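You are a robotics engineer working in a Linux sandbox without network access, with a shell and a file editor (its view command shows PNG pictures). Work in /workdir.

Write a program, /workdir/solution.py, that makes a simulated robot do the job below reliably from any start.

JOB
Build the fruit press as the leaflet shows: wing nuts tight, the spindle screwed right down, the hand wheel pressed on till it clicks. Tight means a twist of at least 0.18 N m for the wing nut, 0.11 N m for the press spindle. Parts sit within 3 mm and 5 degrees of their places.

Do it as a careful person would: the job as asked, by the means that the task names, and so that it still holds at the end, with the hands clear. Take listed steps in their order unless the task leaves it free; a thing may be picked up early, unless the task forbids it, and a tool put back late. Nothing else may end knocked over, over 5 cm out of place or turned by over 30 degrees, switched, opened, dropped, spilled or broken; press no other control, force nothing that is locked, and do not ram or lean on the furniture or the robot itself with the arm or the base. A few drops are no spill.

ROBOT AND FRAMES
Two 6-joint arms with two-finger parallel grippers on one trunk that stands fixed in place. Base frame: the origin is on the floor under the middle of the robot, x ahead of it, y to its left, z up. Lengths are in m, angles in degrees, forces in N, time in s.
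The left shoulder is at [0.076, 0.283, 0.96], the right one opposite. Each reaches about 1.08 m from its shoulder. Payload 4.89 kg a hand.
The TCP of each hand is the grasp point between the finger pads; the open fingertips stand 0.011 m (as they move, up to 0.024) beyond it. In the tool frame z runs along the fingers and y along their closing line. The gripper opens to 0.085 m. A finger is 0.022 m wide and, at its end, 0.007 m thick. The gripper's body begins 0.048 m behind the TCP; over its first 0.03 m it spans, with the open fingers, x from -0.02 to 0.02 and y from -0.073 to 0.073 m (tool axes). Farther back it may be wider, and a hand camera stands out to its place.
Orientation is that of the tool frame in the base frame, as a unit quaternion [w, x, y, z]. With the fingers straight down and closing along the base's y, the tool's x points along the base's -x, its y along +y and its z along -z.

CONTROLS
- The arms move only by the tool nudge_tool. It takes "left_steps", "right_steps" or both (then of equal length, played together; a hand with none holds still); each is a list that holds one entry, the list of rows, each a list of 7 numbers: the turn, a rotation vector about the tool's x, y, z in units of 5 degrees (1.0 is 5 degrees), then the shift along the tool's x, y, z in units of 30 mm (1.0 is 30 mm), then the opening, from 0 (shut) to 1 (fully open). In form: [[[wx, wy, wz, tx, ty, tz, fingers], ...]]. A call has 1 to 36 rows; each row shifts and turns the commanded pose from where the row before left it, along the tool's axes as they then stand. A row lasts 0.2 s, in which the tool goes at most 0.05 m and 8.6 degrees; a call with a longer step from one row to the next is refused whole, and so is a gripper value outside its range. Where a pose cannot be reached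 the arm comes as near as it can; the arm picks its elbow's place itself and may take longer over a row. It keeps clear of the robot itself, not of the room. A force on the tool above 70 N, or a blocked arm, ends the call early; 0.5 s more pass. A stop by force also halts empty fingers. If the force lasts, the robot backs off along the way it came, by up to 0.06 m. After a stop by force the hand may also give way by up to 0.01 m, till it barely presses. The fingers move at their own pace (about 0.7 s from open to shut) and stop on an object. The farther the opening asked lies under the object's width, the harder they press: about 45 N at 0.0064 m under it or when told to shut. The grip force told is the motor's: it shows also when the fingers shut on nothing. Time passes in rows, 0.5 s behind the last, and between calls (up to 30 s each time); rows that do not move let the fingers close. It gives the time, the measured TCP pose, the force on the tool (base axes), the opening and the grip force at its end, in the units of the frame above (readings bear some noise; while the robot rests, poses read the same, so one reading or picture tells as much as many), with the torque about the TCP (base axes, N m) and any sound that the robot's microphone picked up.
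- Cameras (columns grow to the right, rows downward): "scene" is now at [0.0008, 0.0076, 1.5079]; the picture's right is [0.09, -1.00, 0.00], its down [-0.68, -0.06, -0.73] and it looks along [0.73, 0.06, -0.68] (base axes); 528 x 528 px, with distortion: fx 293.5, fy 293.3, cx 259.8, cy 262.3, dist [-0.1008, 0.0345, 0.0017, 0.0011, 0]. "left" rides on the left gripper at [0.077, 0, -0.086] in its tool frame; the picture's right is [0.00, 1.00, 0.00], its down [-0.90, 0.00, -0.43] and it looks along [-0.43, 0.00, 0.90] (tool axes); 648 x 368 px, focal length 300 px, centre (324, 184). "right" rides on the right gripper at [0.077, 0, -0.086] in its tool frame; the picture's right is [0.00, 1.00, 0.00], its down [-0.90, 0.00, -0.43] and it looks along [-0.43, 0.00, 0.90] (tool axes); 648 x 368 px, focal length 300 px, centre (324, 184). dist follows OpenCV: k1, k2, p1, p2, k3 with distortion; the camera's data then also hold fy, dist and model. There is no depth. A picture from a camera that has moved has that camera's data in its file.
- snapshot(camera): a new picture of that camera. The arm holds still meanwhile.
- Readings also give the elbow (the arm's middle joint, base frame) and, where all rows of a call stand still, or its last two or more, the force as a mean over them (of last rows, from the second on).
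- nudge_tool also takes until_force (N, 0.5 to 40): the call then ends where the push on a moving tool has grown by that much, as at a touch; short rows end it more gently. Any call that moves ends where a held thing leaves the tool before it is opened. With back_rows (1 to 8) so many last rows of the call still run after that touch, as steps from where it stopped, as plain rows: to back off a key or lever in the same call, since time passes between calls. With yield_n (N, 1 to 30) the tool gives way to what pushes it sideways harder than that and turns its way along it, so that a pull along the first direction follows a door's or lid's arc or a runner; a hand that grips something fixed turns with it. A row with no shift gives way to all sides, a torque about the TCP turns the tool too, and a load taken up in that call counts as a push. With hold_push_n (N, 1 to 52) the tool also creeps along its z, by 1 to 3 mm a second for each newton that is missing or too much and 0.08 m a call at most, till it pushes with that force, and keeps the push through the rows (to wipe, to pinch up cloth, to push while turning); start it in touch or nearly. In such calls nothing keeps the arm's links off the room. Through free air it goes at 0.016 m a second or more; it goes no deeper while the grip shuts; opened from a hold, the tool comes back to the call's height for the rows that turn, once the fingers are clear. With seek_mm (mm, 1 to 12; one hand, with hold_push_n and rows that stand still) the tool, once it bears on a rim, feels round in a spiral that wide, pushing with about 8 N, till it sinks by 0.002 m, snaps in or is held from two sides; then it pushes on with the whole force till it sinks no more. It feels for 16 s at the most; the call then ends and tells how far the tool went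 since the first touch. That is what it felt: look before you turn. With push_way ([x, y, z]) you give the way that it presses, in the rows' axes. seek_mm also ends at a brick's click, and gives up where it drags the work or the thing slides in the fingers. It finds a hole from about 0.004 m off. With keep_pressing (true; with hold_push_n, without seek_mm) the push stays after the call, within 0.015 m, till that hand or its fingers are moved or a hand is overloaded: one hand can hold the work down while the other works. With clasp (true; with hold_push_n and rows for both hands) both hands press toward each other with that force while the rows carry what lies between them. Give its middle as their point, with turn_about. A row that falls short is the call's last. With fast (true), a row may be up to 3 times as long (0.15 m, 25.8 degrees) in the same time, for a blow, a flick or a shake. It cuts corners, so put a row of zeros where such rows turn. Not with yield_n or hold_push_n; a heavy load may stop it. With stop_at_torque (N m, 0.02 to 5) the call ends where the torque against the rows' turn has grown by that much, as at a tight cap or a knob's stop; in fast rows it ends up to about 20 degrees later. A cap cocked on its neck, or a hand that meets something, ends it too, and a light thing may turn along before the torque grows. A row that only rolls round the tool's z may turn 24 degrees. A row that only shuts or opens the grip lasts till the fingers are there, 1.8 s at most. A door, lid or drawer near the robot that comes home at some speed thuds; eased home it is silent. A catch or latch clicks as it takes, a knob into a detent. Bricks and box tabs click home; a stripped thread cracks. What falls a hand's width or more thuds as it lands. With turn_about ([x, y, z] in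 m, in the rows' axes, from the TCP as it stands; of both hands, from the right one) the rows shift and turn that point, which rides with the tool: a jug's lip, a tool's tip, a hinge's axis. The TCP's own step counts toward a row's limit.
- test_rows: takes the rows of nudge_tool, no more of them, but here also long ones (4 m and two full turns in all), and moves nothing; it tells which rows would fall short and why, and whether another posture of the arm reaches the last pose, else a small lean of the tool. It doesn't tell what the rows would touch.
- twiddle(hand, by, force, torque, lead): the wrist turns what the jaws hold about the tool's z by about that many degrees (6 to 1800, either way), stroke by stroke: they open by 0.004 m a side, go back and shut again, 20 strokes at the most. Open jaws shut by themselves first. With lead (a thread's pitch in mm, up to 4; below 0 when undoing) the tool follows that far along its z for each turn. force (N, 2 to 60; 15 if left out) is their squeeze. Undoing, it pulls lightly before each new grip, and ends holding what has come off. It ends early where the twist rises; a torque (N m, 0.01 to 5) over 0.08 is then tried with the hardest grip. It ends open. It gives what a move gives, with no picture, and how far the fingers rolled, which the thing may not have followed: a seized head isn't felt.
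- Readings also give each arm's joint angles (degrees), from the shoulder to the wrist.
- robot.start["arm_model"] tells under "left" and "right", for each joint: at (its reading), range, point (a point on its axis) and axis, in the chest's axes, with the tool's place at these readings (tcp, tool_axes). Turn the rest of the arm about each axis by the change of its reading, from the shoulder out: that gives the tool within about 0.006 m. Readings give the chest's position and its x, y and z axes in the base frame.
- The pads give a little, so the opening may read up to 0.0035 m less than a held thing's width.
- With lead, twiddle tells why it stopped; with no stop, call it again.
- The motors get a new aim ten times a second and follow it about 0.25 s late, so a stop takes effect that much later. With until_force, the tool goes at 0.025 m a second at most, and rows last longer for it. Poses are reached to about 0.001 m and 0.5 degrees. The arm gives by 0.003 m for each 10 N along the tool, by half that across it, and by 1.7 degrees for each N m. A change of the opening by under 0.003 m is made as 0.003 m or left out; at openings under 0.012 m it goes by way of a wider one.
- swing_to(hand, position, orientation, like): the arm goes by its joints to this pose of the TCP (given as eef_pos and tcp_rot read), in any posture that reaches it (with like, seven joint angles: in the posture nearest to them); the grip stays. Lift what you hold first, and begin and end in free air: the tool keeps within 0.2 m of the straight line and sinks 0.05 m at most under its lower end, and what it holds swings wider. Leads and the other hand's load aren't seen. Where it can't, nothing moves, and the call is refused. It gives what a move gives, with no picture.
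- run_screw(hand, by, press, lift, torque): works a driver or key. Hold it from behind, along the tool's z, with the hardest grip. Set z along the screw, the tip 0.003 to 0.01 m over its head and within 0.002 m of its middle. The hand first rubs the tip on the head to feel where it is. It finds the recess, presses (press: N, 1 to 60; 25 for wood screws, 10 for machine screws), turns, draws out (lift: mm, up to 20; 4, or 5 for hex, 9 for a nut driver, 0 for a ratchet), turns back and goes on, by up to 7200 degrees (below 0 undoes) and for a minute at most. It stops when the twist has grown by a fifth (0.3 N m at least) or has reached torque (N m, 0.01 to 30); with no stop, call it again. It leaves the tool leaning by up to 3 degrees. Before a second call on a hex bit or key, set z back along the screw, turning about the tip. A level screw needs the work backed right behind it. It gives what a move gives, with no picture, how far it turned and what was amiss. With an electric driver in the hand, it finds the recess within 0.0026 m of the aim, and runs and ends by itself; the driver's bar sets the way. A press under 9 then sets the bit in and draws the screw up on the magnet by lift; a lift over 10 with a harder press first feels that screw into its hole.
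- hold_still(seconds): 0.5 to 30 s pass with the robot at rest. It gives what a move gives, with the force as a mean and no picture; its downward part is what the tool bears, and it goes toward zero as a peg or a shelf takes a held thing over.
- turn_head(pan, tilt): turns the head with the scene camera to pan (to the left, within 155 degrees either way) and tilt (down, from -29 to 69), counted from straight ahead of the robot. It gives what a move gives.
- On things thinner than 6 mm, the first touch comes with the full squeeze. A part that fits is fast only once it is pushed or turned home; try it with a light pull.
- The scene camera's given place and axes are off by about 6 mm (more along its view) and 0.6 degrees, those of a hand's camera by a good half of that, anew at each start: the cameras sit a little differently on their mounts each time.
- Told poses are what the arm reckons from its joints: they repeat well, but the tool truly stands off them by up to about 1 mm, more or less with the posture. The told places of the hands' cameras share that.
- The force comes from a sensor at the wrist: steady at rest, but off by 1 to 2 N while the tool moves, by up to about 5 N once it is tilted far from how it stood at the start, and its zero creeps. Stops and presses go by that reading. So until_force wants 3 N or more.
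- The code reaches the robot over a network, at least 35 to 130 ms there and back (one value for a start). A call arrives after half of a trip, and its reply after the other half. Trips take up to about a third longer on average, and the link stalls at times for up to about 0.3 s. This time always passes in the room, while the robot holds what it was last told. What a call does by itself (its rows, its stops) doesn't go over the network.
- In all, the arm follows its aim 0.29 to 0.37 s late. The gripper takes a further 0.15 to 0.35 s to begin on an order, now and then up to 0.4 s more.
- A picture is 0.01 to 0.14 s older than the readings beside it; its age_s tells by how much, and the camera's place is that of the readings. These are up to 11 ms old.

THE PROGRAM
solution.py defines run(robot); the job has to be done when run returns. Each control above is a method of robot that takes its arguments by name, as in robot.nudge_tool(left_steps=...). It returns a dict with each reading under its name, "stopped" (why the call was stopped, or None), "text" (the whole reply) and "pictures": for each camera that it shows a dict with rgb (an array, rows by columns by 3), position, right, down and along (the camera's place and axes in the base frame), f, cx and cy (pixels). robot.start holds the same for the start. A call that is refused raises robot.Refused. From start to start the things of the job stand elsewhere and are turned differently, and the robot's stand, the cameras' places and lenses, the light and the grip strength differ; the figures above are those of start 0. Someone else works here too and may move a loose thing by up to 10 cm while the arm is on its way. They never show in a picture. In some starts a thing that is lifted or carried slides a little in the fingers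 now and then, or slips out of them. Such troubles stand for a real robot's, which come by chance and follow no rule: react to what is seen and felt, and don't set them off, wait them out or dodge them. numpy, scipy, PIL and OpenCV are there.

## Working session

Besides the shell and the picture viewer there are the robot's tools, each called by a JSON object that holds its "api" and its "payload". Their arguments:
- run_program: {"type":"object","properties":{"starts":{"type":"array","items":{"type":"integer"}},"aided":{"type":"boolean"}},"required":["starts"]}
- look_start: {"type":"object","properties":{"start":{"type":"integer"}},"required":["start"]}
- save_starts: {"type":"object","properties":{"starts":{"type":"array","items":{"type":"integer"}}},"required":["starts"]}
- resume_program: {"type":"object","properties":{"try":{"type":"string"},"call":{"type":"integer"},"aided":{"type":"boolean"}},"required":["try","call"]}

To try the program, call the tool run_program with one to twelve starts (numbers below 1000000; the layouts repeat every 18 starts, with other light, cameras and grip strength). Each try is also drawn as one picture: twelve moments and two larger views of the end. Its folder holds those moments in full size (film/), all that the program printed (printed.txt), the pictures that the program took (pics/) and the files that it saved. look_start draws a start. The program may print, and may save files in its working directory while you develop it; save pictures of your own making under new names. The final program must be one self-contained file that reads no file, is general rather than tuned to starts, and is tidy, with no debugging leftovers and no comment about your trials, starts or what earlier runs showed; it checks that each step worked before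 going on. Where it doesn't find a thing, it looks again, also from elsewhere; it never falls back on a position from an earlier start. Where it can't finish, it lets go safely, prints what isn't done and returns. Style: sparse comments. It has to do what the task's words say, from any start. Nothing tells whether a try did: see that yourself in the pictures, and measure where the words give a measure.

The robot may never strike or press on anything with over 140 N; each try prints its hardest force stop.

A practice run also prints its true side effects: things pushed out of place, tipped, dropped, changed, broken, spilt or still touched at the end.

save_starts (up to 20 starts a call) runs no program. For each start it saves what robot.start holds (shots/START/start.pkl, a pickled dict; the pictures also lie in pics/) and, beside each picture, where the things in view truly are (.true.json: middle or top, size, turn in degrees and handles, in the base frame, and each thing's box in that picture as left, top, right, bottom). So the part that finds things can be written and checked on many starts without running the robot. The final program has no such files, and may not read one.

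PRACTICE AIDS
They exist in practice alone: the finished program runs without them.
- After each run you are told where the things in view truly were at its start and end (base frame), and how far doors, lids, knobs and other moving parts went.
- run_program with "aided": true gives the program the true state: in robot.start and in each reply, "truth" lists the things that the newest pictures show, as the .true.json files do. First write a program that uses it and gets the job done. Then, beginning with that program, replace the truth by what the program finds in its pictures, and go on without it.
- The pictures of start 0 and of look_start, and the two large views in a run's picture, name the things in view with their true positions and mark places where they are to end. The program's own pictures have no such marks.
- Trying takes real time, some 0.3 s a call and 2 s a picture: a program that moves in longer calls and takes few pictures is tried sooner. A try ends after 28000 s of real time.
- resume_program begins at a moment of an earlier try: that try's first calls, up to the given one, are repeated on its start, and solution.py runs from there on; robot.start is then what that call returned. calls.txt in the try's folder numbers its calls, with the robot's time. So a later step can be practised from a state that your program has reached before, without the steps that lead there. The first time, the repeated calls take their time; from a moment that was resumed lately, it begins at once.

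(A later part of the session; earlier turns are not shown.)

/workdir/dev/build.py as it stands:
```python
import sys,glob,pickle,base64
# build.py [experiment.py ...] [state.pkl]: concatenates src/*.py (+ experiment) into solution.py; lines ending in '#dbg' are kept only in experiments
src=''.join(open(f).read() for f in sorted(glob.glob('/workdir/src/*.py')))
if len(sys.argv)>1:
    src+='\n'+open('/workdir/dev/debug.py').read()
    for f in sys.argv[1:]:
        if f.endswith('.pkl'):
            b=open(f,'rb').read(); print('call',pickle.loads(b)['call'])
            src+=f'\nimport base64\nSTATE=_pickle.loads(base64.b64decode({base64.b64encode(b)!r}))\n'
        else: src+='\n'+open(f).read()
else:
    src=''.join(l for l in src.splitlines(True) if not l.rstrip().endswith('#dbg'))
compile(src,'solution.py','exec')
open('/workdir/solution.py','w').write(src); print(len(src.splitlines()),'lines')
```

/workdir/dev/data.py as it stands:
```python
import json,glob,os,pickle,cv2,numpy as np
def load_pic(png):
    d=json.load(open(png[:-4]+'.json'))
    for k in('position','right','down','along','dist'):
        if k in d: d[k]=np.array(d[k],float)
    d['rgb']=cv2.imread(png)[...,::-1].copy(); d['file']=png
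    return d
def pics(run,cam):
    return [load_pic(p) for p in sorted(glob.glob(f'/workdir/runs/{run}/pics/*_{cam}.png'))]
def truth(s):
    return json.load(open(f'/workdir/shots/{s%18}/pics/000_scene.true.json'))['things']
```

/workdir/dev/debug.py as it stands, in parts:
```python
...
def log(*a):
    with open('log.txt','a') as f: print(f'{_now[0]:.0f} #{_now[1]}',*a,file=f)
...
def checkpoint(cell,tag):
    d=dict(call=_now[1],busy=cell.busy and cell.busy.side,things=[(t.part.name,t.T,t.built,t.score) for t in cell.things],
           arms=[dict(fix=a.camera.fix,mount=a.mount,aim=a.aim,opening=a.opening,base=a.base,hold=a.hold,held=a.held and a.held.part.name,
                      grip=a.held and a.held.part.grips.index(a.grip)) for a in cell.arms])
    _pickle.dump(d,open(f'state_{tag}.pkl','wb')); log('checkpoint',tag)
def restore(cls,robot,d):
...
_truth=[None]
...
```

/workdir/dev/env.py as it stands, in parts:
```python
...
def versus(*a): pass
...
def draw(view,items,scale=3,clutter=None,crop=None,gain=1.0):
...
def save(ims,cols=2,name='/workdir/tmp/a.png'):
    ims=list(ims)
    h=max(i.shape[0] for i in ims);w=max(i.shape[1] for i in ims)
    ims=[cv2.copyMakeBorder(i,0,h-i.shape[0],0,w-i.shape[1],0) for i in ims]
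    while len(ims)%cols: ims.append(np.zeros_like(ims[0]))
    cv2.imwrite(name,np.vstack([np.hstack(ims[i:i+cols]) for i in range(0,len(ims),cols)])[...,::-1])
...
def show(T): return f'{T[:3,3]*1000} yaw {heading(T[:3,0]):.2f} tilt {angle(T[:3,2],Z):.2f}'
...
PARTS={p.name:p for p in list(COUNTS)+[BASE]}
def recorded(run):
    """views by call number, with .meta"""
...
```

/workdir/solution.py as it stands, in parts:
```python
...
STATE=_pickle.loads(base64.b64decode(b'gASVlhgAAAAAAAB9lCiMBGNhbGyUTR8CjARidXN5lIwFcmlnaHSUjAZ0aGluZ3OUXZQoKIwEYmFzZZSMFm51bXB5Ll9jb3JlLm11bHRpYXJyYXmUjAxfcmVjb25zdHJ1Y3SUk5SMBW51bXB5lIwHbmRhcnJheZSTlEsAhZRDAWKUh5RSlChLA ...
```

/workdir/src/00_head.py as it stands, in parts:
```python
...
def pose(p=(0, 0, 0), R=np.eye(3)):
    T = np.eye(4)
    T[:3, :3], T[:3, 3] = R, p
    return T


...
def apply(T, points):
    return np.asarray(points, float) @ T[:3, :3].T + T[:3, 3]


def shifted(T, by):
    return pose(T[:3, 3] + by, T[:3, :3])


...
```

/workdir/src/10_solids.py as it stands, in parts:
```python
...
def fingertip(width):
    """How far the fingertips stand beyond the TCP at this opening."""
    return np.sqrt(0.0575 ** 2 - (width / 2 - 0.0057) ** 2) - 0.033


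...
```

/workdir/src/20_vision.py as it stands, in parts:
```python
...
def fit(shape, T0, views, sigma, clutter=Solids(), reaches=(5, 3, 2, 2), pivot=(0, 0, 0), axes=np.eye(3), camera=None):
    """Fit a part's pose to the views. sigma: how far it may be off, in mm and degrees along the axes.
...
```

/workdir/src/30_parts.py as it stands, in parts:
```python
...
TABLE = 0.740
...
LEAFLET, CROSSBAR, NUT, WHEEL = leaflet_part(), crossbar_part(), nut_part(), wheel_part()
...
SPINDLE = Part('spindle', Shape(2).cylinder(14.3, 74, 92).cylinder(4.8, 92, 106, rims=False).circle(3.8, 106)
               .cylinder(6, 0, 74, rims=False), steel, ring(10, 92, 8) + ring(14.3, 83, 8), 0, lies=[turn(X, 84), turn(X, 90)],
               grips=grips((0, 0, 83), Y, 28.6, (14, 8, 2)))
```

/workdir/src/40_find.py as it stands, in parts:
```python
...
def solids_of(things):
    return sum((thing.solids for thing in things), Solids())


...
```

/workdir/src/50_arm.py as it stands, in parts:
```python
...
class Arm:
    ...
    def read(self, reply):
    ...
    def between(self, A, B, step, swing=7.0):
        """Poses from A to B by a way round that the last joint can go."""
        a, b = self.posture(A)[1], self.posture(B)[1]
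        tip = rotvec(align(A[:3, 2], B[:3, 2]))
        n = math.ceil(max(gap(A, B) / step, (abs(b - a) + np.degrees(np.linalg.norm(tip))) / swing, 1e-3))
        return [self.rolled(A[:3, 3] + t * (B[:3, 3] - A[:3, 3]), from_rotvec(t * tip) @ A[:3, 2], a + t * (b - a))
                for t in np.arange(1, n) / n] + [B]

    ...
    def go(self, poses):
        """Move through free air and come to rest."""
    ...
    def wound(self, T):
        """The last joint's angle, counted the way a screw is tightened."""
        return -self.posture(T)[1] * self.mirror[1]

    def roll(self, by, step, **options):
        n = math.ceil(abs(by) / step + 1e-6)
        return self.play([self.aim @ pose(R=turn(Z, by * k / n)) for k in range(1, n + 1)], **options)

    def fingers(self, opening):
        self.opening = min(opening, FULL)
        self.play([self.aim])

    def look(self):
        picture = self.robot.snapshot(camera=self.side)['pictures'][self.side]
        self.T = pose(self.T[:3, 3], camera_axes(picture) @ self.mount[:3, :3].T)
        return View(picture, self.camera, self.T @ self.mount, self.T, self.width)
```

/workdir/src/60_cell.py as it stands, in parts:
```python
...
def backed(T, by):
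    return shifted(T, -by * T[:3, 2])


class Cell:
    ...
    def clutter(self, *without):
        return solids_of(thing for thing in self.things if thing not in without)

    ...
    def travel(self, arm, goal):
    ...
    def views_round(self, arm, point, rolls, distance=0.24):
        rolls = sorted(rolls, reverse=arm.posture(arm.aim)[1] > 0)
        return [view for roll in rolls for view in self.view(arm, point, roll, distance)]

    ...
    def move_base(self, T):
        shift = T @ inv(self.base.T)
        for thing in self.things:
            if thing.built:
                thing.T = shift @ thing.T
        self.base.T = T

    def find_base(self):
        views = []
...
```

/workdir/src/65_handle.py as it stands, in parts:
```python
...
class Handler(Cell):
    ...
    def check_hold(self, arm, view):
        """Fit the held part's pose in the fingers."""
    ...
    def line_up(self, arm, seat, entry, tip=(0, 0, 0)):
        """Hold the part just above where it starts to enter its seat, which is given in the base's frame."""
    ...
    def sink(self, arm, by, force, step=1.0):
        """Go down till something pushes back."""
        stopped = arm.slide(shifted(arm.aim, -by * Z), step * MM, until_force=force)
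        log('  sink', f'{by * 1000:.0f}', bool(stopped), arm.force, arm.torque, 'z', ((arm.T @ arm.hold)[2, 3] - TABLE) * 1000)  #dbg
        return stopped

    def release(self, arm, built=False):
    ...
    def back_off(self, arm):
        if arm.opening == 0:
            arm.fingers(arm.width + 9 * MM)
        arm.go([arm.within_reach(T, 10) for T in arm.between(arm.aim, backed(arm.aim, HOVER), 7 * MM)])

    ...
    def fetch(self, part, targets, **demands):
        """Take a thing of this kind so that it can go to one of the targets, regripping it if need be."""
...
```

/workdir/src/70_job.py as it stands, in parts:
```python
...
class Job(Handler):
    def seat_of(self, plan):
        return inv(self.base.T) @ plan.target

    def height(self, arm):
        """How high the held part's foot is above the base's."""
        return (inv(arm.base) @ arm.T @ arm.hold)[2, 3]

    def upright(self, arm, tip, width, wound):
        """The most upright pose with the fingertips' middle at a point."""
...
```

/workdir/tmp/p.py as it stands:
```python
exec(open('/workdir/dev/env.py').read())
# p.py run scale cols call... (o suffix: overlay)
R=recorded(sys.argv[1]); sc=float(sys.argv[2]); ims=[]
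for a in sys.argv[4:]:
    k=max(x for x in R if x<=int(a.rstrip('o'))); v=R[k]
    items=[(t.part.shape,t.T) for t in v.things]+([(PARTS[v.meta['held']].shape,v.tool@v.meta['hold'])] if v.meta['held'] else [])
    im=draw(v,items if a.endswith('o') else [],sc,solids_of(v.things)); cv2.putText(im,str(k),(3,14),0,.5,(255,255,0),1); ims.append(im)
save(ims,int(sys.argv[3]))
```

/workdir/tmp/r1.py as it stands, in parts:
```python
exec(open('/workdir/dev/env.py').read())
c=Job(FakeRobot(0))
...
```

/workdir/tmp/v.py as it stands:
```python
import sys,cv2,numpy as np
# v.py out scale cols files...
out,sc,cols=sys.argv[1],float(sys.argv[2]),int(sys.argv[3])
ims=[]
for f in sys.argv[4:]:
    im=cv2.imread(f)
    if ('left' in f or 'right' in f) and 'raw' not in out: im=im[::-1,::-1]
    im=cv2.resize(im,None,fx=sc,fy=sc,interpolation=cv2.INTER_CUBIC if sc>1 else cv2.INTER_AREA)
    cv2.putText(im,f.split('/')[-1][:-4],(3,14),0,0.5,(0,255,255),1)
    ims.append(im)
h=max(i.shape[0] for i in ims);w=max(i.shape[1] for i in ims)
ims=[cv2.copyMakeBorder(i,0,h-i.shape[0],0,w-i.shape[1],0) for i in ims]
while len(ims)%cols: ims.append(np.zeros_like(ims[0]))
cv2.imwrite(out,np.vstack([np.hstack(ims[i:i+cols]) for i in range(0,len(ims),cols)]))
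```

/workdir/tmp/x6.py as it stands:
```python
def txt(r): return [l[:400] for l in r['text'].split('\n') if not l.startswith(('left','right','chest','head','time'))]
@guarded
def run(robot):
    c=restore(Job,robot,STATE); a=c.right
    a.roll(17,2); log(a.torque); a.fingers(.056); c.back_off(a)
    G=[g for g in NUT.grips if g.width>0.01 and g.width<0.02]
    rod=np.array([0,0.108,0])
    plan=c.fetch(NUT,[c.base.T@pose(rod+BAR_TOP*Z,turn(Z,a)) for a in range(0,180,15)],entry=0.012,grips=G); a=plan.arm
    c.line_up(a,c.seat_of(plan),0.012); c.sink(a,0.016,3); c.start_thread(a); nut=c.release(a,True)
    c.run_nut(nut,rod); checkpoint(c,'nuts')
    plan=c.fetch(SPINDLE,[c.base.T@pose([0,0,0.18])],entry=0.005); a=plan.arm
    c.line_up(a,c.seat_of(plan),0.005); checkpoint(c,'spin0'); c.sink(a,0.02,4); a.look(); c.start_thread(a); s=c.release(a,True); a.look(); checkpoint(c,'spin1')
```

```bash
cd /workdir; cat runs/016_start12/log.txt | cut -c1-200 | grep -v "trim\|no truth"
```

```text
1283 #544 [0.   0.26 0.32]
1287 #546 plan wing nut stage right 2.07 w44 0 [781.1 -60.0 773.8] y-90.9 t3.0 -> [738.5 -96.0 784.1] y-150.0 t0.0
1296 #548   refit wing nut 0.23 0.33 | 0.33 0.43 [ 0.16 -0.33 -0.02] [0.   0.   0.01] [ 3.01 -0.29  0.01] [ 0.02 -0.01 -4.72]
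1300 #550   refit wing nut 0.30 0.31 | 0.40 0.43 [ 0.1  0.  -0. ] [ 0.    0.   -0.04] [-0.94 -0.13  0.02] [-0.08  0.1  -0.36]
1308 #553   shut 44.0 [0.1 0.1 0.3] [0.03 0.02 0.01] [ 0.37  0.46 -0.4 ] [-0.25  0.14 -0.12]
1312 #554   lifted 44.0 False [-0.5  0.3 -0.6] [-0.03 -0.08 -0.03]
1317 #556   hold 0.29 0.42 | 0.41 0.57 n163 [-0.93  0.1  -0.46] [-0.01 -0.01  0.09] [-4.48  0.09  1.52] [ 0.06 -8.86 -0.11]
1317 #556    true-est [-0.9 -0.7  2.7] tilt 3 vs 9.3
1320 #557   bring [-0.11 -0.49  0.5 ] [-0.11 -0.49  0.5 ] [0.34 0.07 0.09]
1322 #558    resync right [-0.24  0.7   5.8 ] [-0.23 -0.04 -0.1 ] stopped in row 10 (right hand): the force on the tool changed by as much as [ 1.3 -0.1  0.1]
1322 #558   sink 12 True [ 1.3 -0.1  0.1] [0.04 0.27 0.03] z 8.800277074223594
1326 #560 plan wing nut  left 0.61 w18 0 [738.5 -96.0 779.4] y120.0 t0.0 -> [777.3 236.8 944.5] y-177.1 t0.0
1343 #564   refit wing nut 0.49 0.59 | 0.64 0.72 [-0.56  0.02 -0.02] [-0.01  0.01  0.09] [-0.98 -0.07 -0.03] [-0.06 -0.01  3.51]
1347 #566   refit wing nut 0.60 0.60 | 0.74 0.74 [ 0.06 -0.05 -0.01] [-0.   -0.    0.01] [ 0.09 -0.1  -0.07] [-0.05 -0.09  0.08]
1354 #569   shut 18.0 [ 0.  -0.3  0. ] [ 0.02  0.01 -0.01] [-0.33 -0.66  0.54] [ 0.06  0.01 -0.08]
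1358 #570   lifted 18.0 False [ 0.2 -0.4 -1.2] [ 0.05  0.03 -0.03]
1364 #572   hold 0.51 0.56 | 0.71 0.73 n145 [-0.4   0.08 -0.18] [ 0.03 -0.21 -0.13] [-2.27  0.07  2.62] [ 0.04 -0.93 -0.02]
1364 #572   base 0.56 n217 [-0.33 -0.4  -0.  ] [ 0.   -0.    0.11]
1367 #573   bring [ 0.2  -0.38 -0.07] [ 0.2  -0.38 -0.07] [-0.09  0.03 -0.24]
1367 #574   hold 0.55 0.56 | 0.73 0.74 n148 [-0.04  0.04  0.03] [ 0.   -0.18  0.2 ] [-1.83  0.06  2.7 ] [ 0.03 -0.83  0.28]
1367 #574   base 0.54 n233 [-0.25  0.02 -0.01] [ 0.   -0.    0.04]
1368 #575   bring [-0.17 -0.31  0.45] [-0.17 -0.31  0.45] [-0.09  0.21  0.  ]
1371 #576    resync left [0.36 0.26 8.35] [ 0.09 -0.21 -0.12] stopped in row 11 (left hand): the force on the tool changed by as much as  [-0.3 -1.2 -0.8]
1371 #576   sink 16 True [-0.3 -1.2 -0.8] [0.16 0.01 0.01] z 182.60956299681018
1374 #577   started [ 0.6 -1.   3. ] [0.11 0.03 0.06] 0.18214388447513435
1383 #581   base 0.66 n100 [ 0.12  0.55 -0.  ] [-0.    0.   -0.01]
1383 #581   nut [778.7 237.2 921.1] y-56.2 t0.0 0.58 0 [ 0.33 -0.45 -1.29] [0. 0. 0.]
1395 #585   stroke -128 115 0.03 False [ 0.1 -1.7 -0.5]
1397 #587   base 0.66 n236 [ 0.06 -0.15 -0.  ] [-0.   -0.   -0.21]
1397 #587   nut [778.6 236.8 921.2] y102.6 t0.0 0.58 0 [-0.22 -0.68  0.12] [0. 0. 0.]
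1407 #591   stroke -106 115 0.02 False [-0.2 -1.2 -0.6]
1408 #593   base 0.70 n233 [-0.1   0.05  0.  ] [-0.   -0.   -0.06]
1408 #593   nut [778.5 236.9 920.7] y101.6 t0.0 0.58 0 [-0.29 -0.65 -0.5 ] [0. 0. 0.]
1419 #597   stroke -105 115 0.03 False [-0.6 -1.4 -0.7]
1420 #599   base 0.68 n234 [0.04 0.07 0.  ] [-0. -0. -0.]
1420 #599   nut [778.7 237.1 920.4] y101.7 t0.0 0.56 0 [-0.15 -0.51 -0.24] [0. 0. 0.]
1430 #603   stroke -106 115 0.01 False [-1.1 -1.4 -0.7]
1432 #605   base 0.67 n234 [ 0.03 -0.17 -0.  ] [-0.   -0.    0.01]
1432 #605   nut [778.7 237.0 919.7] y102.0 t0.0 0.58 0 [-0.2  -0.48 -0.52] [0. 0. 0.]
1443 #609   stroke -106 115 0.02 False [-0.4 -0.6  0.1]
1444 #611   base 0.68 n234 [-0.06 -0.02 -0.  ] [-0.   -0.   -0.02]
1444 #611   nut [778.6 236.8 919.0] y101.9 t0.0 0.57 0 [-0.25 -0.63 -0.51] [0. 0. 0.]
1454 #615   stroke -106 115 0.03 False [-0.3 -1.2 -0.2]
1456 #617   base 0.68 n235 [0.06 0.07 0.  ] [-0.   -0.    0.03]
1456 #617   nut [778.6 237.0 918.5] y101.6 t0.0 0.57 0 [-0.24 -0.54  0.02] [0. 0. 0.]
1466 #621   stroke -105 115 0.02 False [-0.3 -1.8 -0.9]
1468 #623   base 0.68 n235 [ 0.   -0.03  0.  ] [-0.   -0.    0.01]
1468 #623   nut [778.6 236.9 917.7] y102.3 t0.0 0.58 0 [-0.25 -0.63  0.28] [0. 0. 0.]
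1478 #627   stroke -106 115 0.04 False [-0.1 -1.2 -0.5]
1480 #629   base 0.69 n231 [-0.13 -0.21 -0.  ] [ 0.   -0.   -0.03]
1480 #629   nut [778.5 236.6 916.8] y102.3 t0.0 0.57 0 [-0.3  -0.69  1.13] [0. 0. 0.]
1490 #633   stroke -106 115 0.03 False [-0.4 -1.1 -0.5]
1492 #635   base 0.69 n227 [0.01 0.03 0.  ] [-0.   -0.   -0.02]
1492 #635   nut [778.7 237.4 912.7] y99.3 t0.0 0.24 0 [-0.11  0.13 -0.08] [0. 0. 0.]
1492 #635 Traceback (most recent call last):
  File "solution.py", line 1566, in run
    try: f(Counted(robot))
         ~^^^^^^^^^^^^^^^^
  File "solution.py", line 1599, in run
    c.run_nut(nut,rod); checkpoint(c,'nuts')
    ~~~~~~~~~^^^^^^^^^
  File "solution.py", line 1512, in run_nut
    raise Mishap('the wing nut is not on its rod')
<run_path>.Mishap: the wing nut is not on its rod

1492 #635 cpu 6.006585316
```

```bash
cd /workdir; python - <<'E'
p='src/60_cell.py'; s=open(p).read()
s=s.replace("""                thing.T = shift @ thing.T

""","""                thing.T = shift @ thing.T
        self.base.T = T

""")
open(p,'w').write(s)
E
cat > tmp/q.py <<'E'
exec(open('/workdir/dev/env.py').read())
# q.py run scale half cols call[o]... : crops round the TCP's line of the hand camera
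R=recorded(sys.argv[1]); sc=float(sys.argv[2]); half=float(sys.argv[3]); ims=[]
for a in sys.argv[5:]:
    a,_,dz=a.partition(':')
    k=max(x for x in R if x<=int(a.rstrip('o'))); v=R[k]
    items=[(t.part.shape,t.T) for t in v.things]+([(PARTS[v.meta['held']].shape,v.tool@v.meta['hold'])] if v.meta['held'] else [])
    im=draw(v,items if a.endswith('o') else [],sc,solids_of(v.things),crop=(apply(v.tool,[0,0,0.02+float(dz or 0)/1000]),half)); cv2.putText(im,str(k),(3,14),0,.5,(255,255,0),1); ims.append(im)
save(ims,int(sys.argv[4]))
E
python tmp/q.py 016_start12 3 70 4 548o:110 550o:45 556o 556
```

```text
(no output)
```

View /workdir/tmp/a.png

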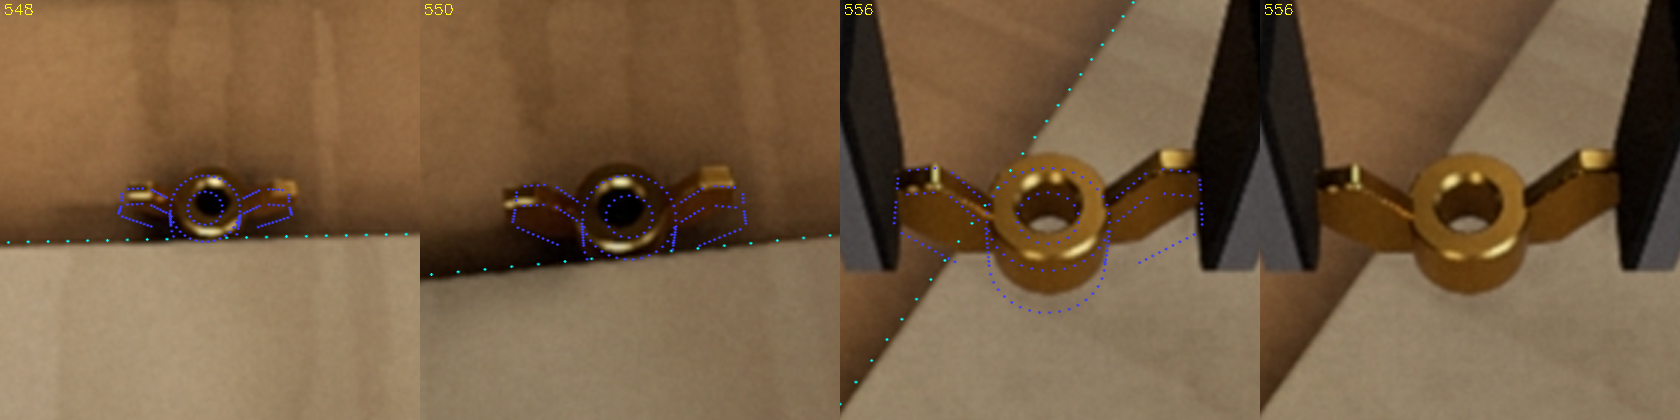

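```bash
cd /workdir; python dev/build.py tmp/x6.py runs/015_start12/state_seated.pkl
```

```text
call 543
1605 lines
```

{"api": "resume_program", "payload": {"try": "015_start12", "call": 543, "aided": true}}

```text
start 12: the program ran to its end; ended at 1587 s after 138 calls; force stops 0; side effects: none; picture: runs/017_start12/film.png
truly, at the start (base frame, m): press base middle [0.771, 0.128, 0.834], turned -87.0 degrees; oak stave middle [0.695, 0.531, 0.797], turned -90.0 degrees; oak stave middle [0.695, 0.478, 0.797], turned -90.0 degrees; oak stave middle [0.801, 0.584, 0.787], turned 20.0 degrees; oak stave middle [0.971, 0.328, 0.787], turned -133.0 degrees; oak stave middle [0.637, 0.316, 0.787], turned 139.0 degrees; oak stave middle [0.745, 0.622, 0.787], turned 157.0 degrees; oak stave middle [0.73, 0.58, 0.787], turned 72.0 degrees; oak stave middle [0.76, 0.425, 0.797], turned -90.0 degrees; oak stave middle [0.627, 0.176, 0.787], turned 111.0 degrees; oak stave middle [0.955, 0.196, 0.787], turned 101.0 degrees; pulp strainer middle [0.682, -0.134, 0.785], turned -90.0 degrees; top hoop middle [0.858, 0.47, 0.76], turned -90.0 degrees; pressing plate middle [0.645, -0.32, 0.787], turned -50.0 degrees; crossbar middle [0.867, -0.204, 0.776], turned -90.0 degrees; spacer tube middle [0.825, 0.335, 0.802], turned -90.0 degrees
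truly, at the end (base frame, m): press base middle [0.771, 0.128, 0.834], turned -87.0 degrees; oak stave middle [0.767, 0.069, 0.825], turned 165.0 degrees; oak stave middle [0.831, 0.168, 0.825], turned 129.0 degrees; oak stave middle [0.799, 0.188, 0.825], turned -15.0 degrees; oak stave middle [0.721, 0.126, 0.825], turned 93.0 degrees; oak stave middle [0.845, 0.132, 0.825], turned 93.0 degrees; oak stave middle [0.761, 0.187, 0.825], turned -159.0 degrees; oak stave middle [0.735, 0.091, 0.825], turned -51.0 degrees; oak stave middle [0.805, 0.071, 0.825], turned -159.0 degrees; oak stave middle [0.835, 0.094, 0.825], turned -123.0 degrees; oak stave middle [0.732, 0.163, 0.825], turned -123.0 degrees; pulp strainer middle [0.784, 0.128, 0.813], turned -86.0 degrees; top hoop middle [0.783, 0.129, 0.869], turned -125.0 degrees; pressing plate middle [0.781, 0.129, 0.851], turned -17.0 degrees; crossbar middle [0.783, 0.129, 0.911], turned -87.0 degrees; spacer tube middle [0.789, 0.021, 0.844], turned -111.0 degrees
```

```bash
cd /workdir; cat runs/017_start12/log.txt | cut -c1-200 | grep -v "trim\|no truth" | tail -42
```

```text
1443 #609   stroke -103 115 0.05 False [-2.6 -1.1  0.2]
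1444 #611   base 0.69 n232 [-0.23 -0.03 -0.  ] [-0.   -0.    0.02]
1444 #611   nut [778.1 236.9 919.0] y99.3 t0.0 0.59 0 [-0.15 -0.58 -0.54] [0. 0. 0.]
1455 #615   stroke -103 115 0.03 False [ 0.  -1.  -0.6]
1456 #617   base 0.70 n234 [-0.01 -0.    0.  ] [-0.   -0.   -0.03]
1456 #617   nut [778.0 237.0 918.4] y101.7 t0.0 0.58 0 [-0.2  -0.49 -0.58] [0. 0. 0.]
1467 #621   stroke -106 115 0.02 False [-0.4 -1.3 -0.6]
1469 #623   base 0.69 n235 [ 0.07 -0.03 -0.  ] [-0.   -0.    0.01]
1469 #623   nut [778.1 237.1 918.0] y101.7 t0.0 0.56 0 [-0.18 -0.36 -0.47] [0. 0. 0.]
1480 #627   stroke -106 115 0.00 False [-0.4 -1.4 -0.5]
1482 #629   base 0.68 n239 [0.21 0.09 0.01] [-0. -0.  0.]
1482 #629   nut [778.3 237.2 917.5] y99.4 t0.0 0.54 0 [-0.24 -0.35 -0.48] [0. 0. 0.]
1492 #633   stroke -103 115 0.02 False [-2.  -1.8 -2. ]
1493 #635   base 0.68 n236 [-0.04  0.02 -0.01] [-0.   -0.    0.01]
1493 #635   nut [778.3 237.2 916.7] y98.7 t0.0 0.55 0 [-0.1  -0.4  -0.82] [0. 0. 0.]
1504 #639   stroke -103 115 0.01 False [-0.1 -1.3 -0.4]
1505 #641   base 0.67 n237 [-0.07 -0.13 -0.  ] [-0.   -0.    0.02]
1505 #641   nut [778.2 237.2 916.0] y98.0 t0.0 0.58 0 [-0.1  -0.27 -0.71] [0. 0. 0.]
1515 #645   stroke -102 115 0.03 False [-1.5 -1.3 -0.3]
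1516 #647   base 0.67 n238 [ 0.16 -0.04  0.  ] [-0.   -0.   -0.04]
1516 #647   nut [778.4 237.1 915.6] y99.5 t0.0 0.59 0 [-0.14 -0.28 -0.36] [0. 0. 0.]
1526 #651    resync left [0.95 0.07 0.02] [-0.02  0.28 81.06] stopped in row 13 (left hand): the torque grew by the amount asked; the com [-0.5 -0.6 -0.1]
1534 #656   stroke -103 54 0.39 True [-0.9 -1.9 -0.6]
1535 #658   base 0.60 n226 [-0.02  0.14 -0.01] [-0.    0.    0.06]
1535 #658   nut [778.0 237.0 914.9] y163.4 t0.0 0.53 0 [-0.46 -0.57 -0.71] [0. 0. 0.]
1538 #659 checkpoint nuts
1538 #659 plan spindle  left 0.54 w29 0 [791.6 -180.1 842.9] y-75.3 t18.8 -> [785.9 131.6 1012.3] y-132.2 t19.9
1545 #661   refit spindle 0.70 0.71 | 0.80 0.81 [ 0.5  -0.28 -0.  ] [0.02 0.03 0.  ] [ 0.57 -0.32 -0.  ] [0.04 0.06 0.1 ]
1549 #663   refit spindle 0.57 0.58 | 0.74 0.75 [ 0.1  -0.22 -0.02] [0.01 0.01 0.  ] [ 0.06 -0.17 -0.15] [0.1  0.04 0.07]
1556 #666   shut 29.5 [0.1 0.1 0.2] [-0.02  0.04 -0.02] [-1.21  0.15 -1.1 ] [ 0.04 -0.08 -0.14]
1560 #667   lifted 29.5 False [-0.1 -0.6 -2. ] [ 0.08 -0.03  0.  ]
1567 #669   hold 0.43 0.56 | 0.61 0.70 n106 [ 0.51 -0.31  0.46] [0.04 0.17 0.04] [ 3.96 -0.17  3.38] [0.02 3.5  0.02]
1567 #669   base 0.45 n115 [-0.38  0.21 -0.  ] [-0.   -0.   -0.07]
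1571 #672   bring [-0.24  0.03 -0.08] [-0.24  0.03 -0.08] [ 0.34 -0.11 -0.19]
1571 #673   hold 0.46 0.53 | 0.58 0.66 n106 [-0.36 -0.1  -0.04] [ 0.07 -0.33  0.07] [3.91 0.05 2.92] [0.02 3.61 0.02]
1571 #673   base 0.52 n101 [-0.06  0.05 -0.  ] [-0.   -0.    0.05]
1574 #675   bring [ 0.42 -0.47 -0.37] [ 0.42 -0.47 -0.37] [-0.37  0.11  0.39]
1574 #675 checkpoint spin0
1579 #676   sink 20 False [ 1.  -1.  -1.5] [ 0.16 -0.06 -0.01] z 168.47010267353068
1582 #678   started [ 2.  -0.5 -7.8] [-0.24  0.01 -0.02] 0.16558787939944938
1586 #681 checkpoint spin1
1586 #681 cpu 6.531852538
```

```bash
cd /workdir; python tmp/p.py 017_start12 1.4 2 663o 673o 677o 681o
```

```text
(no output)
```

View /workdir/tmp/a.png

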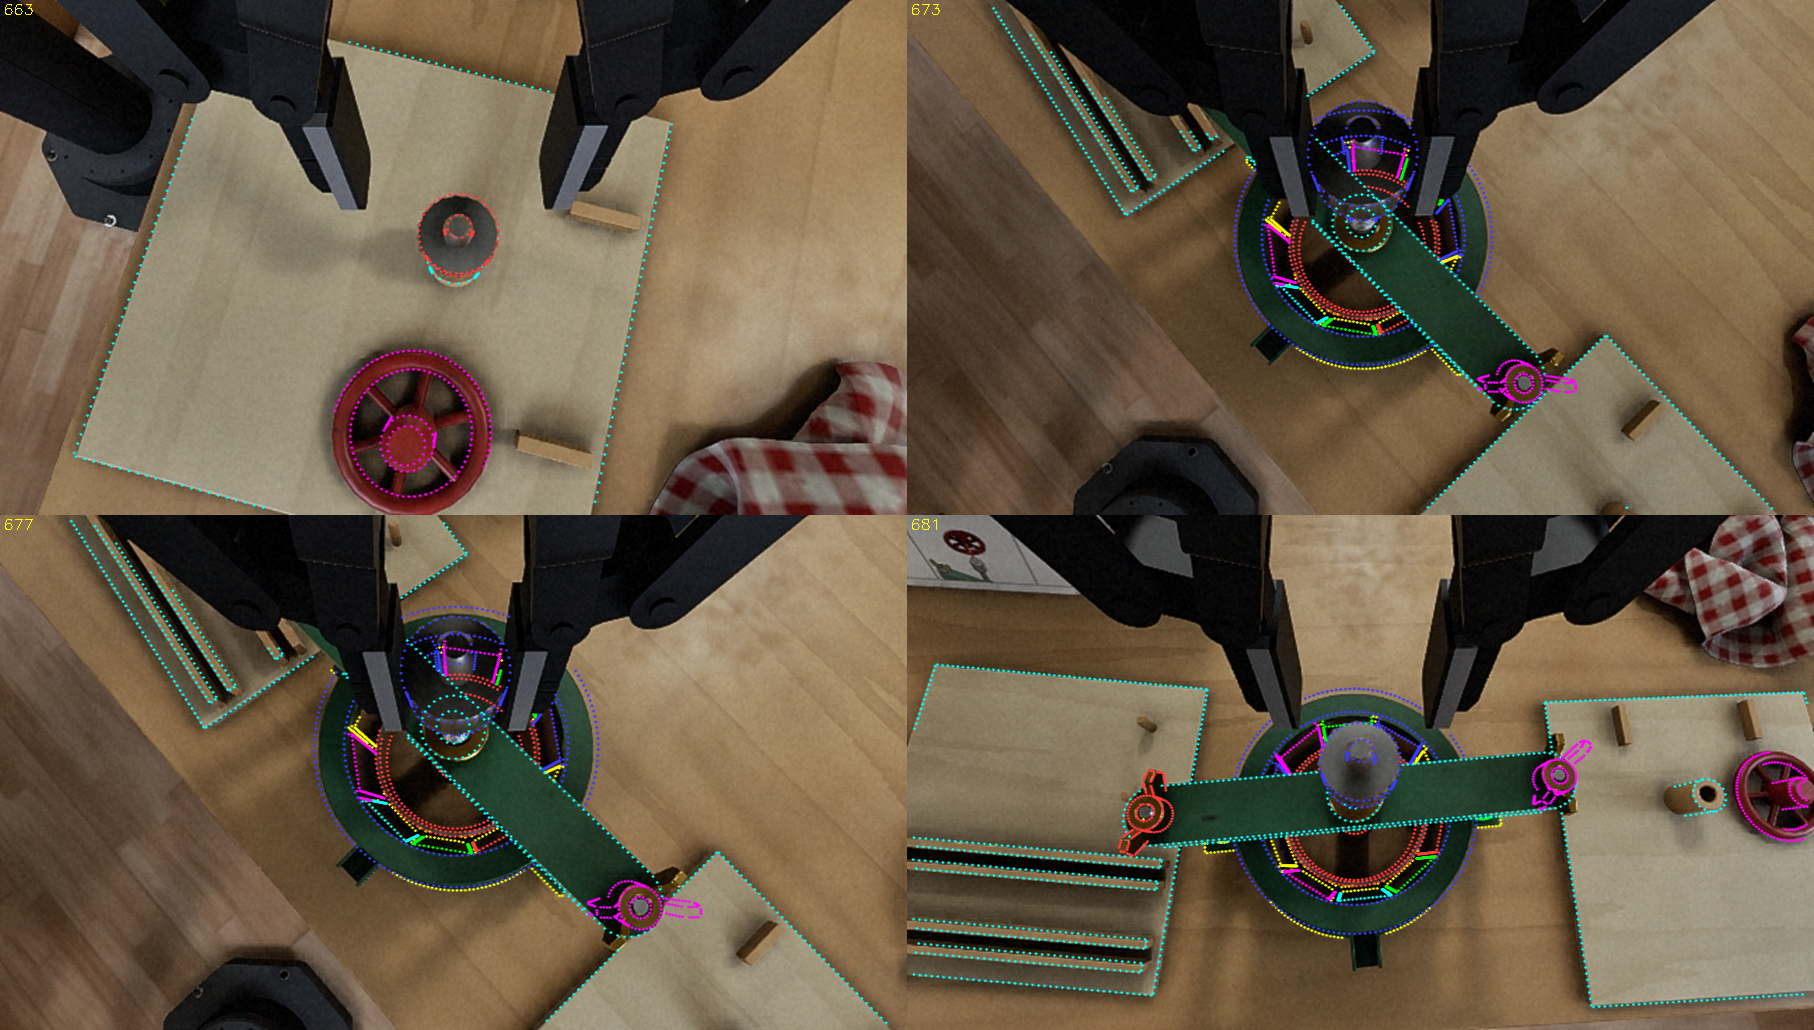

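```bash
cd /workdir; cat > tmp/x7.py <<'E'
def txt(r): return [l[:600] for l in r['text'].split('\n') if not l.startswith(('left','right','chest','head','time'))]
@guarded
def run(robot):
    c=restore(Job,robot,STATE); a=c.left
    c.sink(a,0.045,4); s=c.release(a,True)
    def see():
        v=a.look(); f=fit(SPINDLE.shape,pose([*a.base[:2,3],s.T[2,3]]),[v],(.7,.7,3,.1,.1,1),c.clutter(s),(7,5,3,2,2)); s.T=f.T; log('spindle',show(f.T),f'{f.score:.2f} h{(f.T[2,3]-TABLE)*1000:.1f}')
    a.opening=0.045
    T=c.upright(a,np.r_[a.base[:2,3],s.T[2,3]+0.076],0.0286,0)
    c.travel(a,backed(T,0.04)); see(); T=c.upright(a,np.r_[a.base[:2,3],s.T[2,3]+0.076],0.0286,0); a.go(a.between(a.aim,T,0.004)); see(); checkpoint(c,'tw')
    for k in range(10):
        r=a.read(robot.twiddle(hand='left',by=360 if k<2 else 900,force=15,torque=0.2,lead=2.0)); a.aim=a.T; a.opening=a.width
        log('tw',f"z{(a.T[2,3]-TABLE)*1000:.2f} w{a.width*1000:.1f} j{r['left_joint angles'][-1]}",a.force,a.torque,r['stopped'],txt(r)); see()
        if 'twist' in r['text'] and 'rose' in r['text'] or r['stopped']: break
        a.go([pose([*a.aim[:2,3],s.T[2,3]+0.076+fingertip(0.0286)],a.aim[:3,:3])])
    checkpoint(c,'spin')
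E
python dev/build.py tmp/x7.py runs/017_start12/state_spin0.pkl
```

```text
call 675
1609 lines
```

{"api": "resume_program", "payload": {"try": "017_start12", "call": 675, "aided": true}}

```text
start 12: the program ran to its end; ended at 1726 s after 15 calls; force stops 0; side effects: none; picture: runs/018_start12/film.png
truly, at the start (base frame, m): press base middle [0.771, 0.128, 0.834], turned -87.0 degrees; oak stave middle [0.695, 0.531, 0.797], turned -90.0 degrees; oak stave middle [0.695, 0.478, 0.797], turned -90.0 degrees; oak stave middle [0.801, 0.584, 0.787], turned 20.0 degrees; oak stave middle [0.971, 0.328, 0.787], turned -133.0 degrees; oak stave middle [0.637, 0.316, 0.787], turned 139.0 degrees; oak stave middle [0.745, 0.622, 0.787], turned 157.0 degrees; oak stave middle [0.73, 0.58, 0.787], turned 72.0 degrees; oak stave middle [0.76, 0.425, 0.797], turned -90.0 degrees; oak stave middle [0.627, 0.176, 0.787], turned 111.0 degrees; oak stave middle [0.955, 0.196, 0.787], turned 101.0 degrees; pulp strainer middle [0.682, -0.134, 0.785], turned -90.0 degrees; top hoop middle [0.858, 0.47, 0.76], turned -90.0 degrees; pressing plate middle [0.645, -0.32, 0.787], turned -50.0 degrees; crossbar middle [0.867, -0.204, 0.776], turned -90.0 degrees; spacer tube middle [0.825, 0.335, 0.802], turned -90.0 degrees
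truly, at the end (base frame, m): press base middle [0.771, 0.128, 0.834], turned -87.0 degrees; oak stave middle [0.767, 0.069, 0.825], turned 165.0 degrees; oak stave middle [0.831, 0.168, 0.825], turned 129.0 degrees; oak stave middle [0.799, 0.188, 0.825], turned -15.0 degrees; oak stave middle [0.721, 0.126, 0.825], turned 93.0 degrees; oak stave middle [0.845, 0.132, 0.825], turned 93.0 degrees; oak stave middle [0.761, 0.187, 0.825], turned -159.0 degrees; oak stave middle [0.735, 0.09, 0.825], turned -51.0 degrees; oak stave middle [0.805, 0.071, 0.825], turned -159.0 degrees; oak stave middle [0.732, 0.163, 0.825], turned -123.0 degrees; pulp strainer middle [0.784, 0.128, 0.813], turned -86.0 degrees; top hoop middle [0.783, 0.129, 0.869], turned -125.0 degrees; pressing plate middle [0.781, 0.129, 0.851], turned -17.0 degrees; crossbar middle [0.783, 0.129, 0.911], turned -87.0 degrees; spacer tube middle [0.789, 0.021, 0.844], turned -111.0 degrees; spacer tube middle [0.779, 0.237, 0.844], turned -94.0 degrees
```

```bash
cd /workdir; cat runs/018_start12/log.txt | cut -c1-700 | grep -v "trim\|no truth" | tail -42
```

```text
1580 #676    resync left [ 0.39 -0.07 13.11] [ 0.36 -0.37 -0.35] stopped in row 25 (left hand): the force on the tool changed by as much as  [ 0.6 -1.3 -3.1]
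1580 #676   sink 45 True [ 0.6 -1.3 -3.1] [ 0.17  0.05 -0.02] z 165.86669274858446
1587 #680 spindle [783.6 129.2 904.4] y0.0 t0.0 0.65 h164.4
1590 #682 spindle [783.7 128.9 904.9] y0.0 t0.0 0.56 h164.9
1590 #682 checkpoint tw
1620 #683 tw z260.60 w44.7 j0.6 [ 0.5 -0.4 -0.2] [0.04 0.11 0.01] None ['fingers rolled: 360.0', 'strokes: 4']
1620 #684 spindle [783.5 129.2 901.2] y0.0 t0.0 0.58 h161.2
1652 #686 tw z257.90 w44.7 j0.6 [ 0.5 -1.3 -0.9] [0.16 0.11 0.  ] None ['fingers rolled: 360.0', 'strokes: 4']
1652 #687 spindle [783.7 129.0 896.8] y0.0 t0.0 0.58 h156.8
1726 #689 tw z250.10 w44.5 j-8.3 [ 0.1 -0.5 -0.7] [0.04 0.06 0.  ] the twist at the wrist rose to the torque asked for ['fingers rolled: 713.0', 'strokes: 8', 'stopped: the twist at the wrist rose to the torque asked for']
1726 #690 spindle [783.6 129.1 889.1] y0.0 t0.0 0.57 h149.1
1726 #690 checkpoint spin
1726 #690 cpu 0.49907562000000005
```

```bash
cd /workdir; cat > tmp/x8.py <<'E'
def txt(r): return [l[:300] for l in r['text'].split('\n') if not l.startswith(('left','right','chest','head','time'))]
@guarded
def run(robot):
    c=restore(Job,robot,STATE); a=c.left
    a.go([shifted(a.aim,-0.002*Z)]); a.fingers(0); t0=a.torque[2]
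    for k in range(14):
        a.roll(1.5,1.5); log('tq',f'{a.wound(a.T):.1f} {a.torque[2]-t0:.2f}',a.force,txt(a.reply))
        if a.torque[2]-t0>0.3: break
    a.fingers(0.045); c.back_off(a)
    plan=c.fetch(WHEEL,[c.base.T@pose([0,0,0.241])],entry=0.014); a=plan.arm
    c.line_up(a,c.seat_of(plan),0.014); checkpoint(c,'wheel0')
    for f in (4,10,20,30,40):
        c.sink(a,c.height(a)-0.225,f,0.7); log(txt(a.reply),a.width); v=a.look(); c.check_hold(a,v); log('h',c.height(a))
    w=c.release(a,True)
    vs=c.views_round(c.left,w.middle,(-90,0,90),0.16)
    f=fit(WHEEL.shape,w.T,vs,(2,2,4,2,2,1),c.clutter(w),(7,5,3,2,2)); log('wheel',show(f.T),f.score,versus(WHEEL,f.T),[t for t in _truth[0] if 'wheel' in t['name']])
E
python dev/build.py tmp/x8.py runs/018_start12/state_spin.pkl
```

```text
call 690
1609 lines
```

{"api": "resume_program", "payload": {"try": "018_start12", "call": 690, "aided": true}}

```text
start 12: the program ran to its end; ended at 1831 s after 41 calls; force stops 0; side effects: none; picture: runs/019_start12/film.png
truly, at the start (base frame, m): press base middle [0.771, 0.128, 0.834], turned -87.0 degrees; oak stave middle [0.695, 0.531, 0.797], turned -90.0 degrees; oak stave middle [0.695, 0.478, 0.797], turned -90.0 degrees; oak stave middle [0.801, 0.584, 0.787], turned 20.0 degrees; oak stave middle [0.971, 0.328, 0.787], turned -133.0 degrees; oak stave middle [0.637, 0.316, 0.787], turned 139.0 degrees; oak stave middle [0.745, 0.622, 0.787], turned 157.0 degrees; oak stave middle [0.73, 0.58, 0.787], turned 72.0 degrees; oak stave middle [0.76, 0.425, 0.797], turned -90.0 degrees; oak stave middle [0.627, 0.176, 0.787], turned 111.0 degrees; oak stave middle [0.955, 0.196, 0.787], turned 101.0 degrees; pulp strainer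 middle [0.682, -0.134, 0.785], turned -90.0 degrees; top hoop middle [0.858, 0.47, 0.76], turned -90.0 degrees; pressing plate middle [0.645, -0.32, 0.787], turned -50.0 degrees; crossbar middle [0.867, -0.204, 0.776], turned -90.0 degrees; spacer tube middle [0.825, 0.335, 0.802], turned -90.0 degrees
truly, at the end (base frame, m): press base middle [0.771, 0.128, 0.834], turned -87.0 degrees; oak stave middle [0.767, 0.069, 0.825], turned 165.0 degrees; oak stave middle [0.831, 0.168, 0.825], turned 129.0 degrees; oak stave middle [0.799, 0.188, 0.825], turned -15.0 degrees; oak stave middle [0.721, 0.126, 0.825], turned 93.0 degrees; oak stave middle [0.845, 0.132, 0.825], turned 93.0 degrees; oak stave middle [0.761, 0.187, 0.825], turned -159.0 degrees; oak stave middle [0.735, 0.09, 0.825], turned -51.0 degrees; oak stave middle [0.805, 0.071, 0.825], turned -159.0 degrees; oak stave middle [0.835, 0.095, 0.825], turned -123.0 degrees; oak stave middle [0.732, 0.163, 0.825], turned -123.0 degrees; pulp strainer middle [0.784, 0.128, 0.813], turned -86.0 degrees; top hoop middle [0.783, 0.129, 0.869], turned -125.0 degrees; pressing plate middle [0.781, 0.129, 0.851], turned -17.0 degrees; crossbar middle [0.783, 0.129, 0.911], turned -87.0 degrees; spacer tube middle [0.789, 0.021, 0.844], turned -111.0 degrees
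```

```bash
cd /workdir; cat runs/019_start12/log.txt | cut -c1-330 | grep -v "trim\|no truth" | tail -62
```

```text
1730 #693 tq 9.4 0.18 [-0.4 -0.7 -0.7] []
1731 #694 tq 10.8 0.20 [-0.1 -1.1  0. ] []
1732 #695 tq 11.6 0.53 [-0.1 -0.9 -0.2] []
1736 #697 plan hand wheel  right 0.82 w26 0 [798.3 -278.4 785.9] y179.7 t19.7 -> [782.1 124.0 1016.1] y77.8 t20.1
1748 #700   refit hand wheel 0.75 0.77 | 0.81 0.82 [-0.06  0.16  0.05] [0.04 0.01 0.  ] [-0.06  0.22  0.23] [0.5  0.05 0.12]
1752 #702   refit hand wheel 0.72 0.74 | 0.81 0.81 [-0.1  -0.04  0.04] [0.07 0.01 0.  ] [-0.1   0.04  0.06] [0.61 0.   0.21]
1759 #705   shut 26.0 [-0.3  0.3  0.3] [-0.06 -0.03  0.03] [ 0.39 -0.67 -1.  ] [ 0.21 -0.29  0.19]
1763 #706   lifted 26.0 False [-0.7 -0.1 -1.7] [-0.01 -0.07 -0.01]
1770 #708   hold 0.49 0.49 | 0.64 0.64 n139 [ 0.62  0.1  -0.07] [-0.12  0.43 -0.12] [ 0.8   0.08 -0.26] [-0.1   0.61 -0.1 ]
1770 #708   base 0.81 n38 [0.75 0.61 0.  ] [-0.  0. -0.]
1773 #709   bring [0.21 0.36 0.36] [0.21 0.36 0.36] [ 0.06 -0.11  0.49]
1773 #710   hold 0.49 0.49 | 0.63 0.63 n139 [ 0.07  0.08 -0.12] [-0.12  0.11 -0.12] [ 0.15  0.07 -0.24] [-0.12  0.11 -0.11]
1773 #710   base 0.48 n35 [0.33 0.46 0.  ] [-0.  0. -0.]
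1774 #711   bring [ 0.02  0.05 -0.47] [ 0.02  0.05 -0.47] [-0.02  0.07  0.42]
1774 #711 checkpoint wheel0
1779 #712    resync right [-0.01  0.85 11.47] [ 0.1  0.  -0.4] stopped in row 23 (right hand): the force on the tool changed by as much as [ 1.7  1.2 -0.6]
1779 #712   sink 33 True [ 1.7  1.2 -0.6] [-0.01  0.24  0.05] z 244.39976813456977
1779 #712 ["stopped in row 23 (right hand): the force on the tool changed by as much as was asked; the commanded pose now lies on the row's line, as far along as the tool got"] 0.026
1779 #713   hold 0.49 0.50 | 0.65 0.66 n140 [ 0.18 -0.   -0.22] [-0.12  0.21 -0.12] [ 0.29 -0.01 -0.38] [-0.11  0.34 -0.11]
1779 #713 h 0.24465643327676456
1783 #714    resync right [-0.1  -0.2  19.46] [ 0.24 -0.12  0.06] stopped in row 12 (right hand): the force on the tool changed by as much as [1.9 1.3 0. ]
1783 #714   sink 20 True [1.9 1.3 0. ] [-0.01  0.25  0.04] z 244.49609174291885
1783 #714 ["stopped in row 12 (right hand): the force on the tool changed by as much as was asked; the commanded pose now lies on the row's line, as far along as the tool got"] 0.026
1783 #715   hold 0.51 0.51 | 0.65 0.65 n141 [ 0.13 -0.06 -0.18] [-0.12  0.09 -0.12] [ 0.18 -0.06 -0.27] [-0.12  0.06 -0.11]
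1783 #715 h 0.24470574492670885
1788 #716    resync right [ 0.1  -0.2  19.61] [-0.04 -0.32 -0.05] stopped in row 22 (right hand): the force on the tool changed by as much as [1.7 1.3 0. ]
1788 #716   sink 20 True [1.7 1.3 0. ] [-0.08  0.22  0.04] z 244.6186889884794
1788 #716 ["stopped in row 22 (right hand): the force on the tool changed by as much as was asked; the commanded pose now lies on the row's line, as far along as the tool got"] 0.026
1788 #717   hold 0.58 0.58 | 0.70 0.70 n140 [-0.05 -0.04 -0.06] [ 0.04 -0.12  0.04] [-0.06 -0.04 -0.07] [ 0.04 -0.2   0.04]
1788 #717 h 0.24466367049716778
1795 #718    resync right [ 0.   -0.1  18.36] [ 0.28 -0.38  0.11]  [ 0.9  1.3 26.7]
1795 #718   sink 20 False [ 0.9  1.3 26.7] [0.12 0.2  0.05] z 243.4063526227115
1795 #718 [] 0.026
1795 #719   hold 0.55 0.55 | 0.69 0.68 n138 [-0.04  0.03 -0.49] [ 0.01 -0.37  0.01] [ 0.1  -0.01 -0.78] [ 0.07 -0.48  0.07]
1795 #719 h 0.2438493123218116
1801 #720    resync right [ 0.    0.1  15.95] [ 0.56 -0.3  -0.05]  [ 0.5 -1.8 52.9]
1801 #720   sink 19 False [ 0.5 -1.8 52.9] [0.2  0.51 0.05] z 241.0259047014349
1801 #720 ['heard: snap'] 0.026
1801 #721   hold 0.51 0.60 | 0.64 0.72 n140 [ 0.16  0.06 -0.41] [-0.05  0.34 -0.05] [ 0.57 -0.06 -1.97] [ 0.06 -0.68  0.07]
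1801 #721 h 0.24147183428629052
1806 #723    resync right [  0.92   2.63 -33.83] [-1.31  0.85  0.2 ]  [ 1.3  0.8 -1.8]
1831 #731 cpu 1.7296815499999998
```

```bash
cd /workdir; grep "wheel \[" runs/019_start12/log.txt | cut -c1-600; grep -n -A22 "plan plate" runs/012_start12/log.txt | cut -c1-170; python tmp/v.py tmp/a.png 1 2 $(ls runs/019_start12/pics/*left.png | tail -3) $(ls runs/019_start12/pics/*right.png | tail -1)
```

```text
1831 #731 wheel [783.3 129.3 981.6] y-102.2 t0.2 0.562959155417729 no truth []
259:881 #364 plan plate  left 0.30 w26 0 [645.1 -317.4 826.5] y135.1 t9.1 -> [781.4 129.6 886.9] y167.6 t10.0
260-887 #365    trim left [-2.69  0.76 -6.9 ] [ 0.86 -0.43 -0.06]
261-889 #367   refit plate 0.57 [-0.03 -0.22  0.02] [ 0.   -0.74 -0.06]
262-890 #369   refit plate 0.58 [ 0.08 -0.28  0.15] [ 0.08 -0.14 -0.04]
263-896 #371   shut 26.0 [-0.4 -1.1 -0.4] [ 0.21 -1.07  0.15] [-0.17 -0.03 -0.02]
264-898 #372   lifted 26.0 [-0.7 -1.2 -1. ] [ 0.16 -0.05  0.06]
265-908 #374    trim left [ 2.83 -0.09 -2.1 ] [-0.13  0.1  -0.23]
266-908 #375   hold 0.57 0.57 | 0.67 0.67 n194 [ 0.33  0.2  -0.13] [-0.1   0.02  0.05] [ 0.32  0.21 -0.32] [-0.1  -0.18  0.06]
267-908 #375    true-est [-0.1 -0.2 -0.1] tilt 0 vs 0.2
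268-908 #375   base 0.59 n402 [-0.16  0.03 -0.01] [-0.   -0.    0.03]
269-910 #376   bring [ 0.54  0.52 -0.89] [ 0.54  0.52 -0.89] [ 0.02 -0.09  0.29]
270-910 #377   hold 0.60 0.60 | 0.69 0.69 n194 [-0.05  0.   -0.2 ] [-0.02 -0.27  0.01] [-0.05  0.01 -0.29] [-0.02 -0.35  0.01]
271-910 #377    true-est [ 0.1  0.2 -0.2] tilt 0 vs 0.2
272-910 #377   base 0.58 n414 [-0.24 -0.24 -0.  ] [-0.   -0.   -0.01]
273-911 #378   bring [-0.12  0.28 -0.5 ] [-0.12  0.28 -0.5 ] [0.05 0.17 0.29]
274-921 #380    resync left [-1.41 -0.31 16.4 ] [-0.04 -0.06 -0.29] stopped in row 8 (left hand): the force on the tool changed by as much as w [-0.6 -1.2  1. ]
275-921 #380   sink 55 True [-0.6 -1.2  1. ] [0.1  0.03 0.06] z 74.47094339533811
276-925 #383 checkpoint plate
277-925 #383 plan hoop  left 0.15 w17 0 [849.1 523.8 781.8] y-165.0 t0.4 -> [797.8 194.8 898.6] y167.7 t0.1
278-932 #384    trim left [-1.73  0.81 -0.03] [-0.18  0.02  0.29]
279-934 #386   refit hoop 0.78 [-0.01 -0.59 -0.27] [ 0.08 -0.19 -0.05]
280-936 #388   refit hoop 0.71 [-0.06 -0.04 -0.26] [ 0.02 -0.2  -0.06]
281-941 #390   shut 16.0 [-1.5 -0.6  0.3] [-1.14  0.    0.01] [ 0.2   0.25 -0.07]
```

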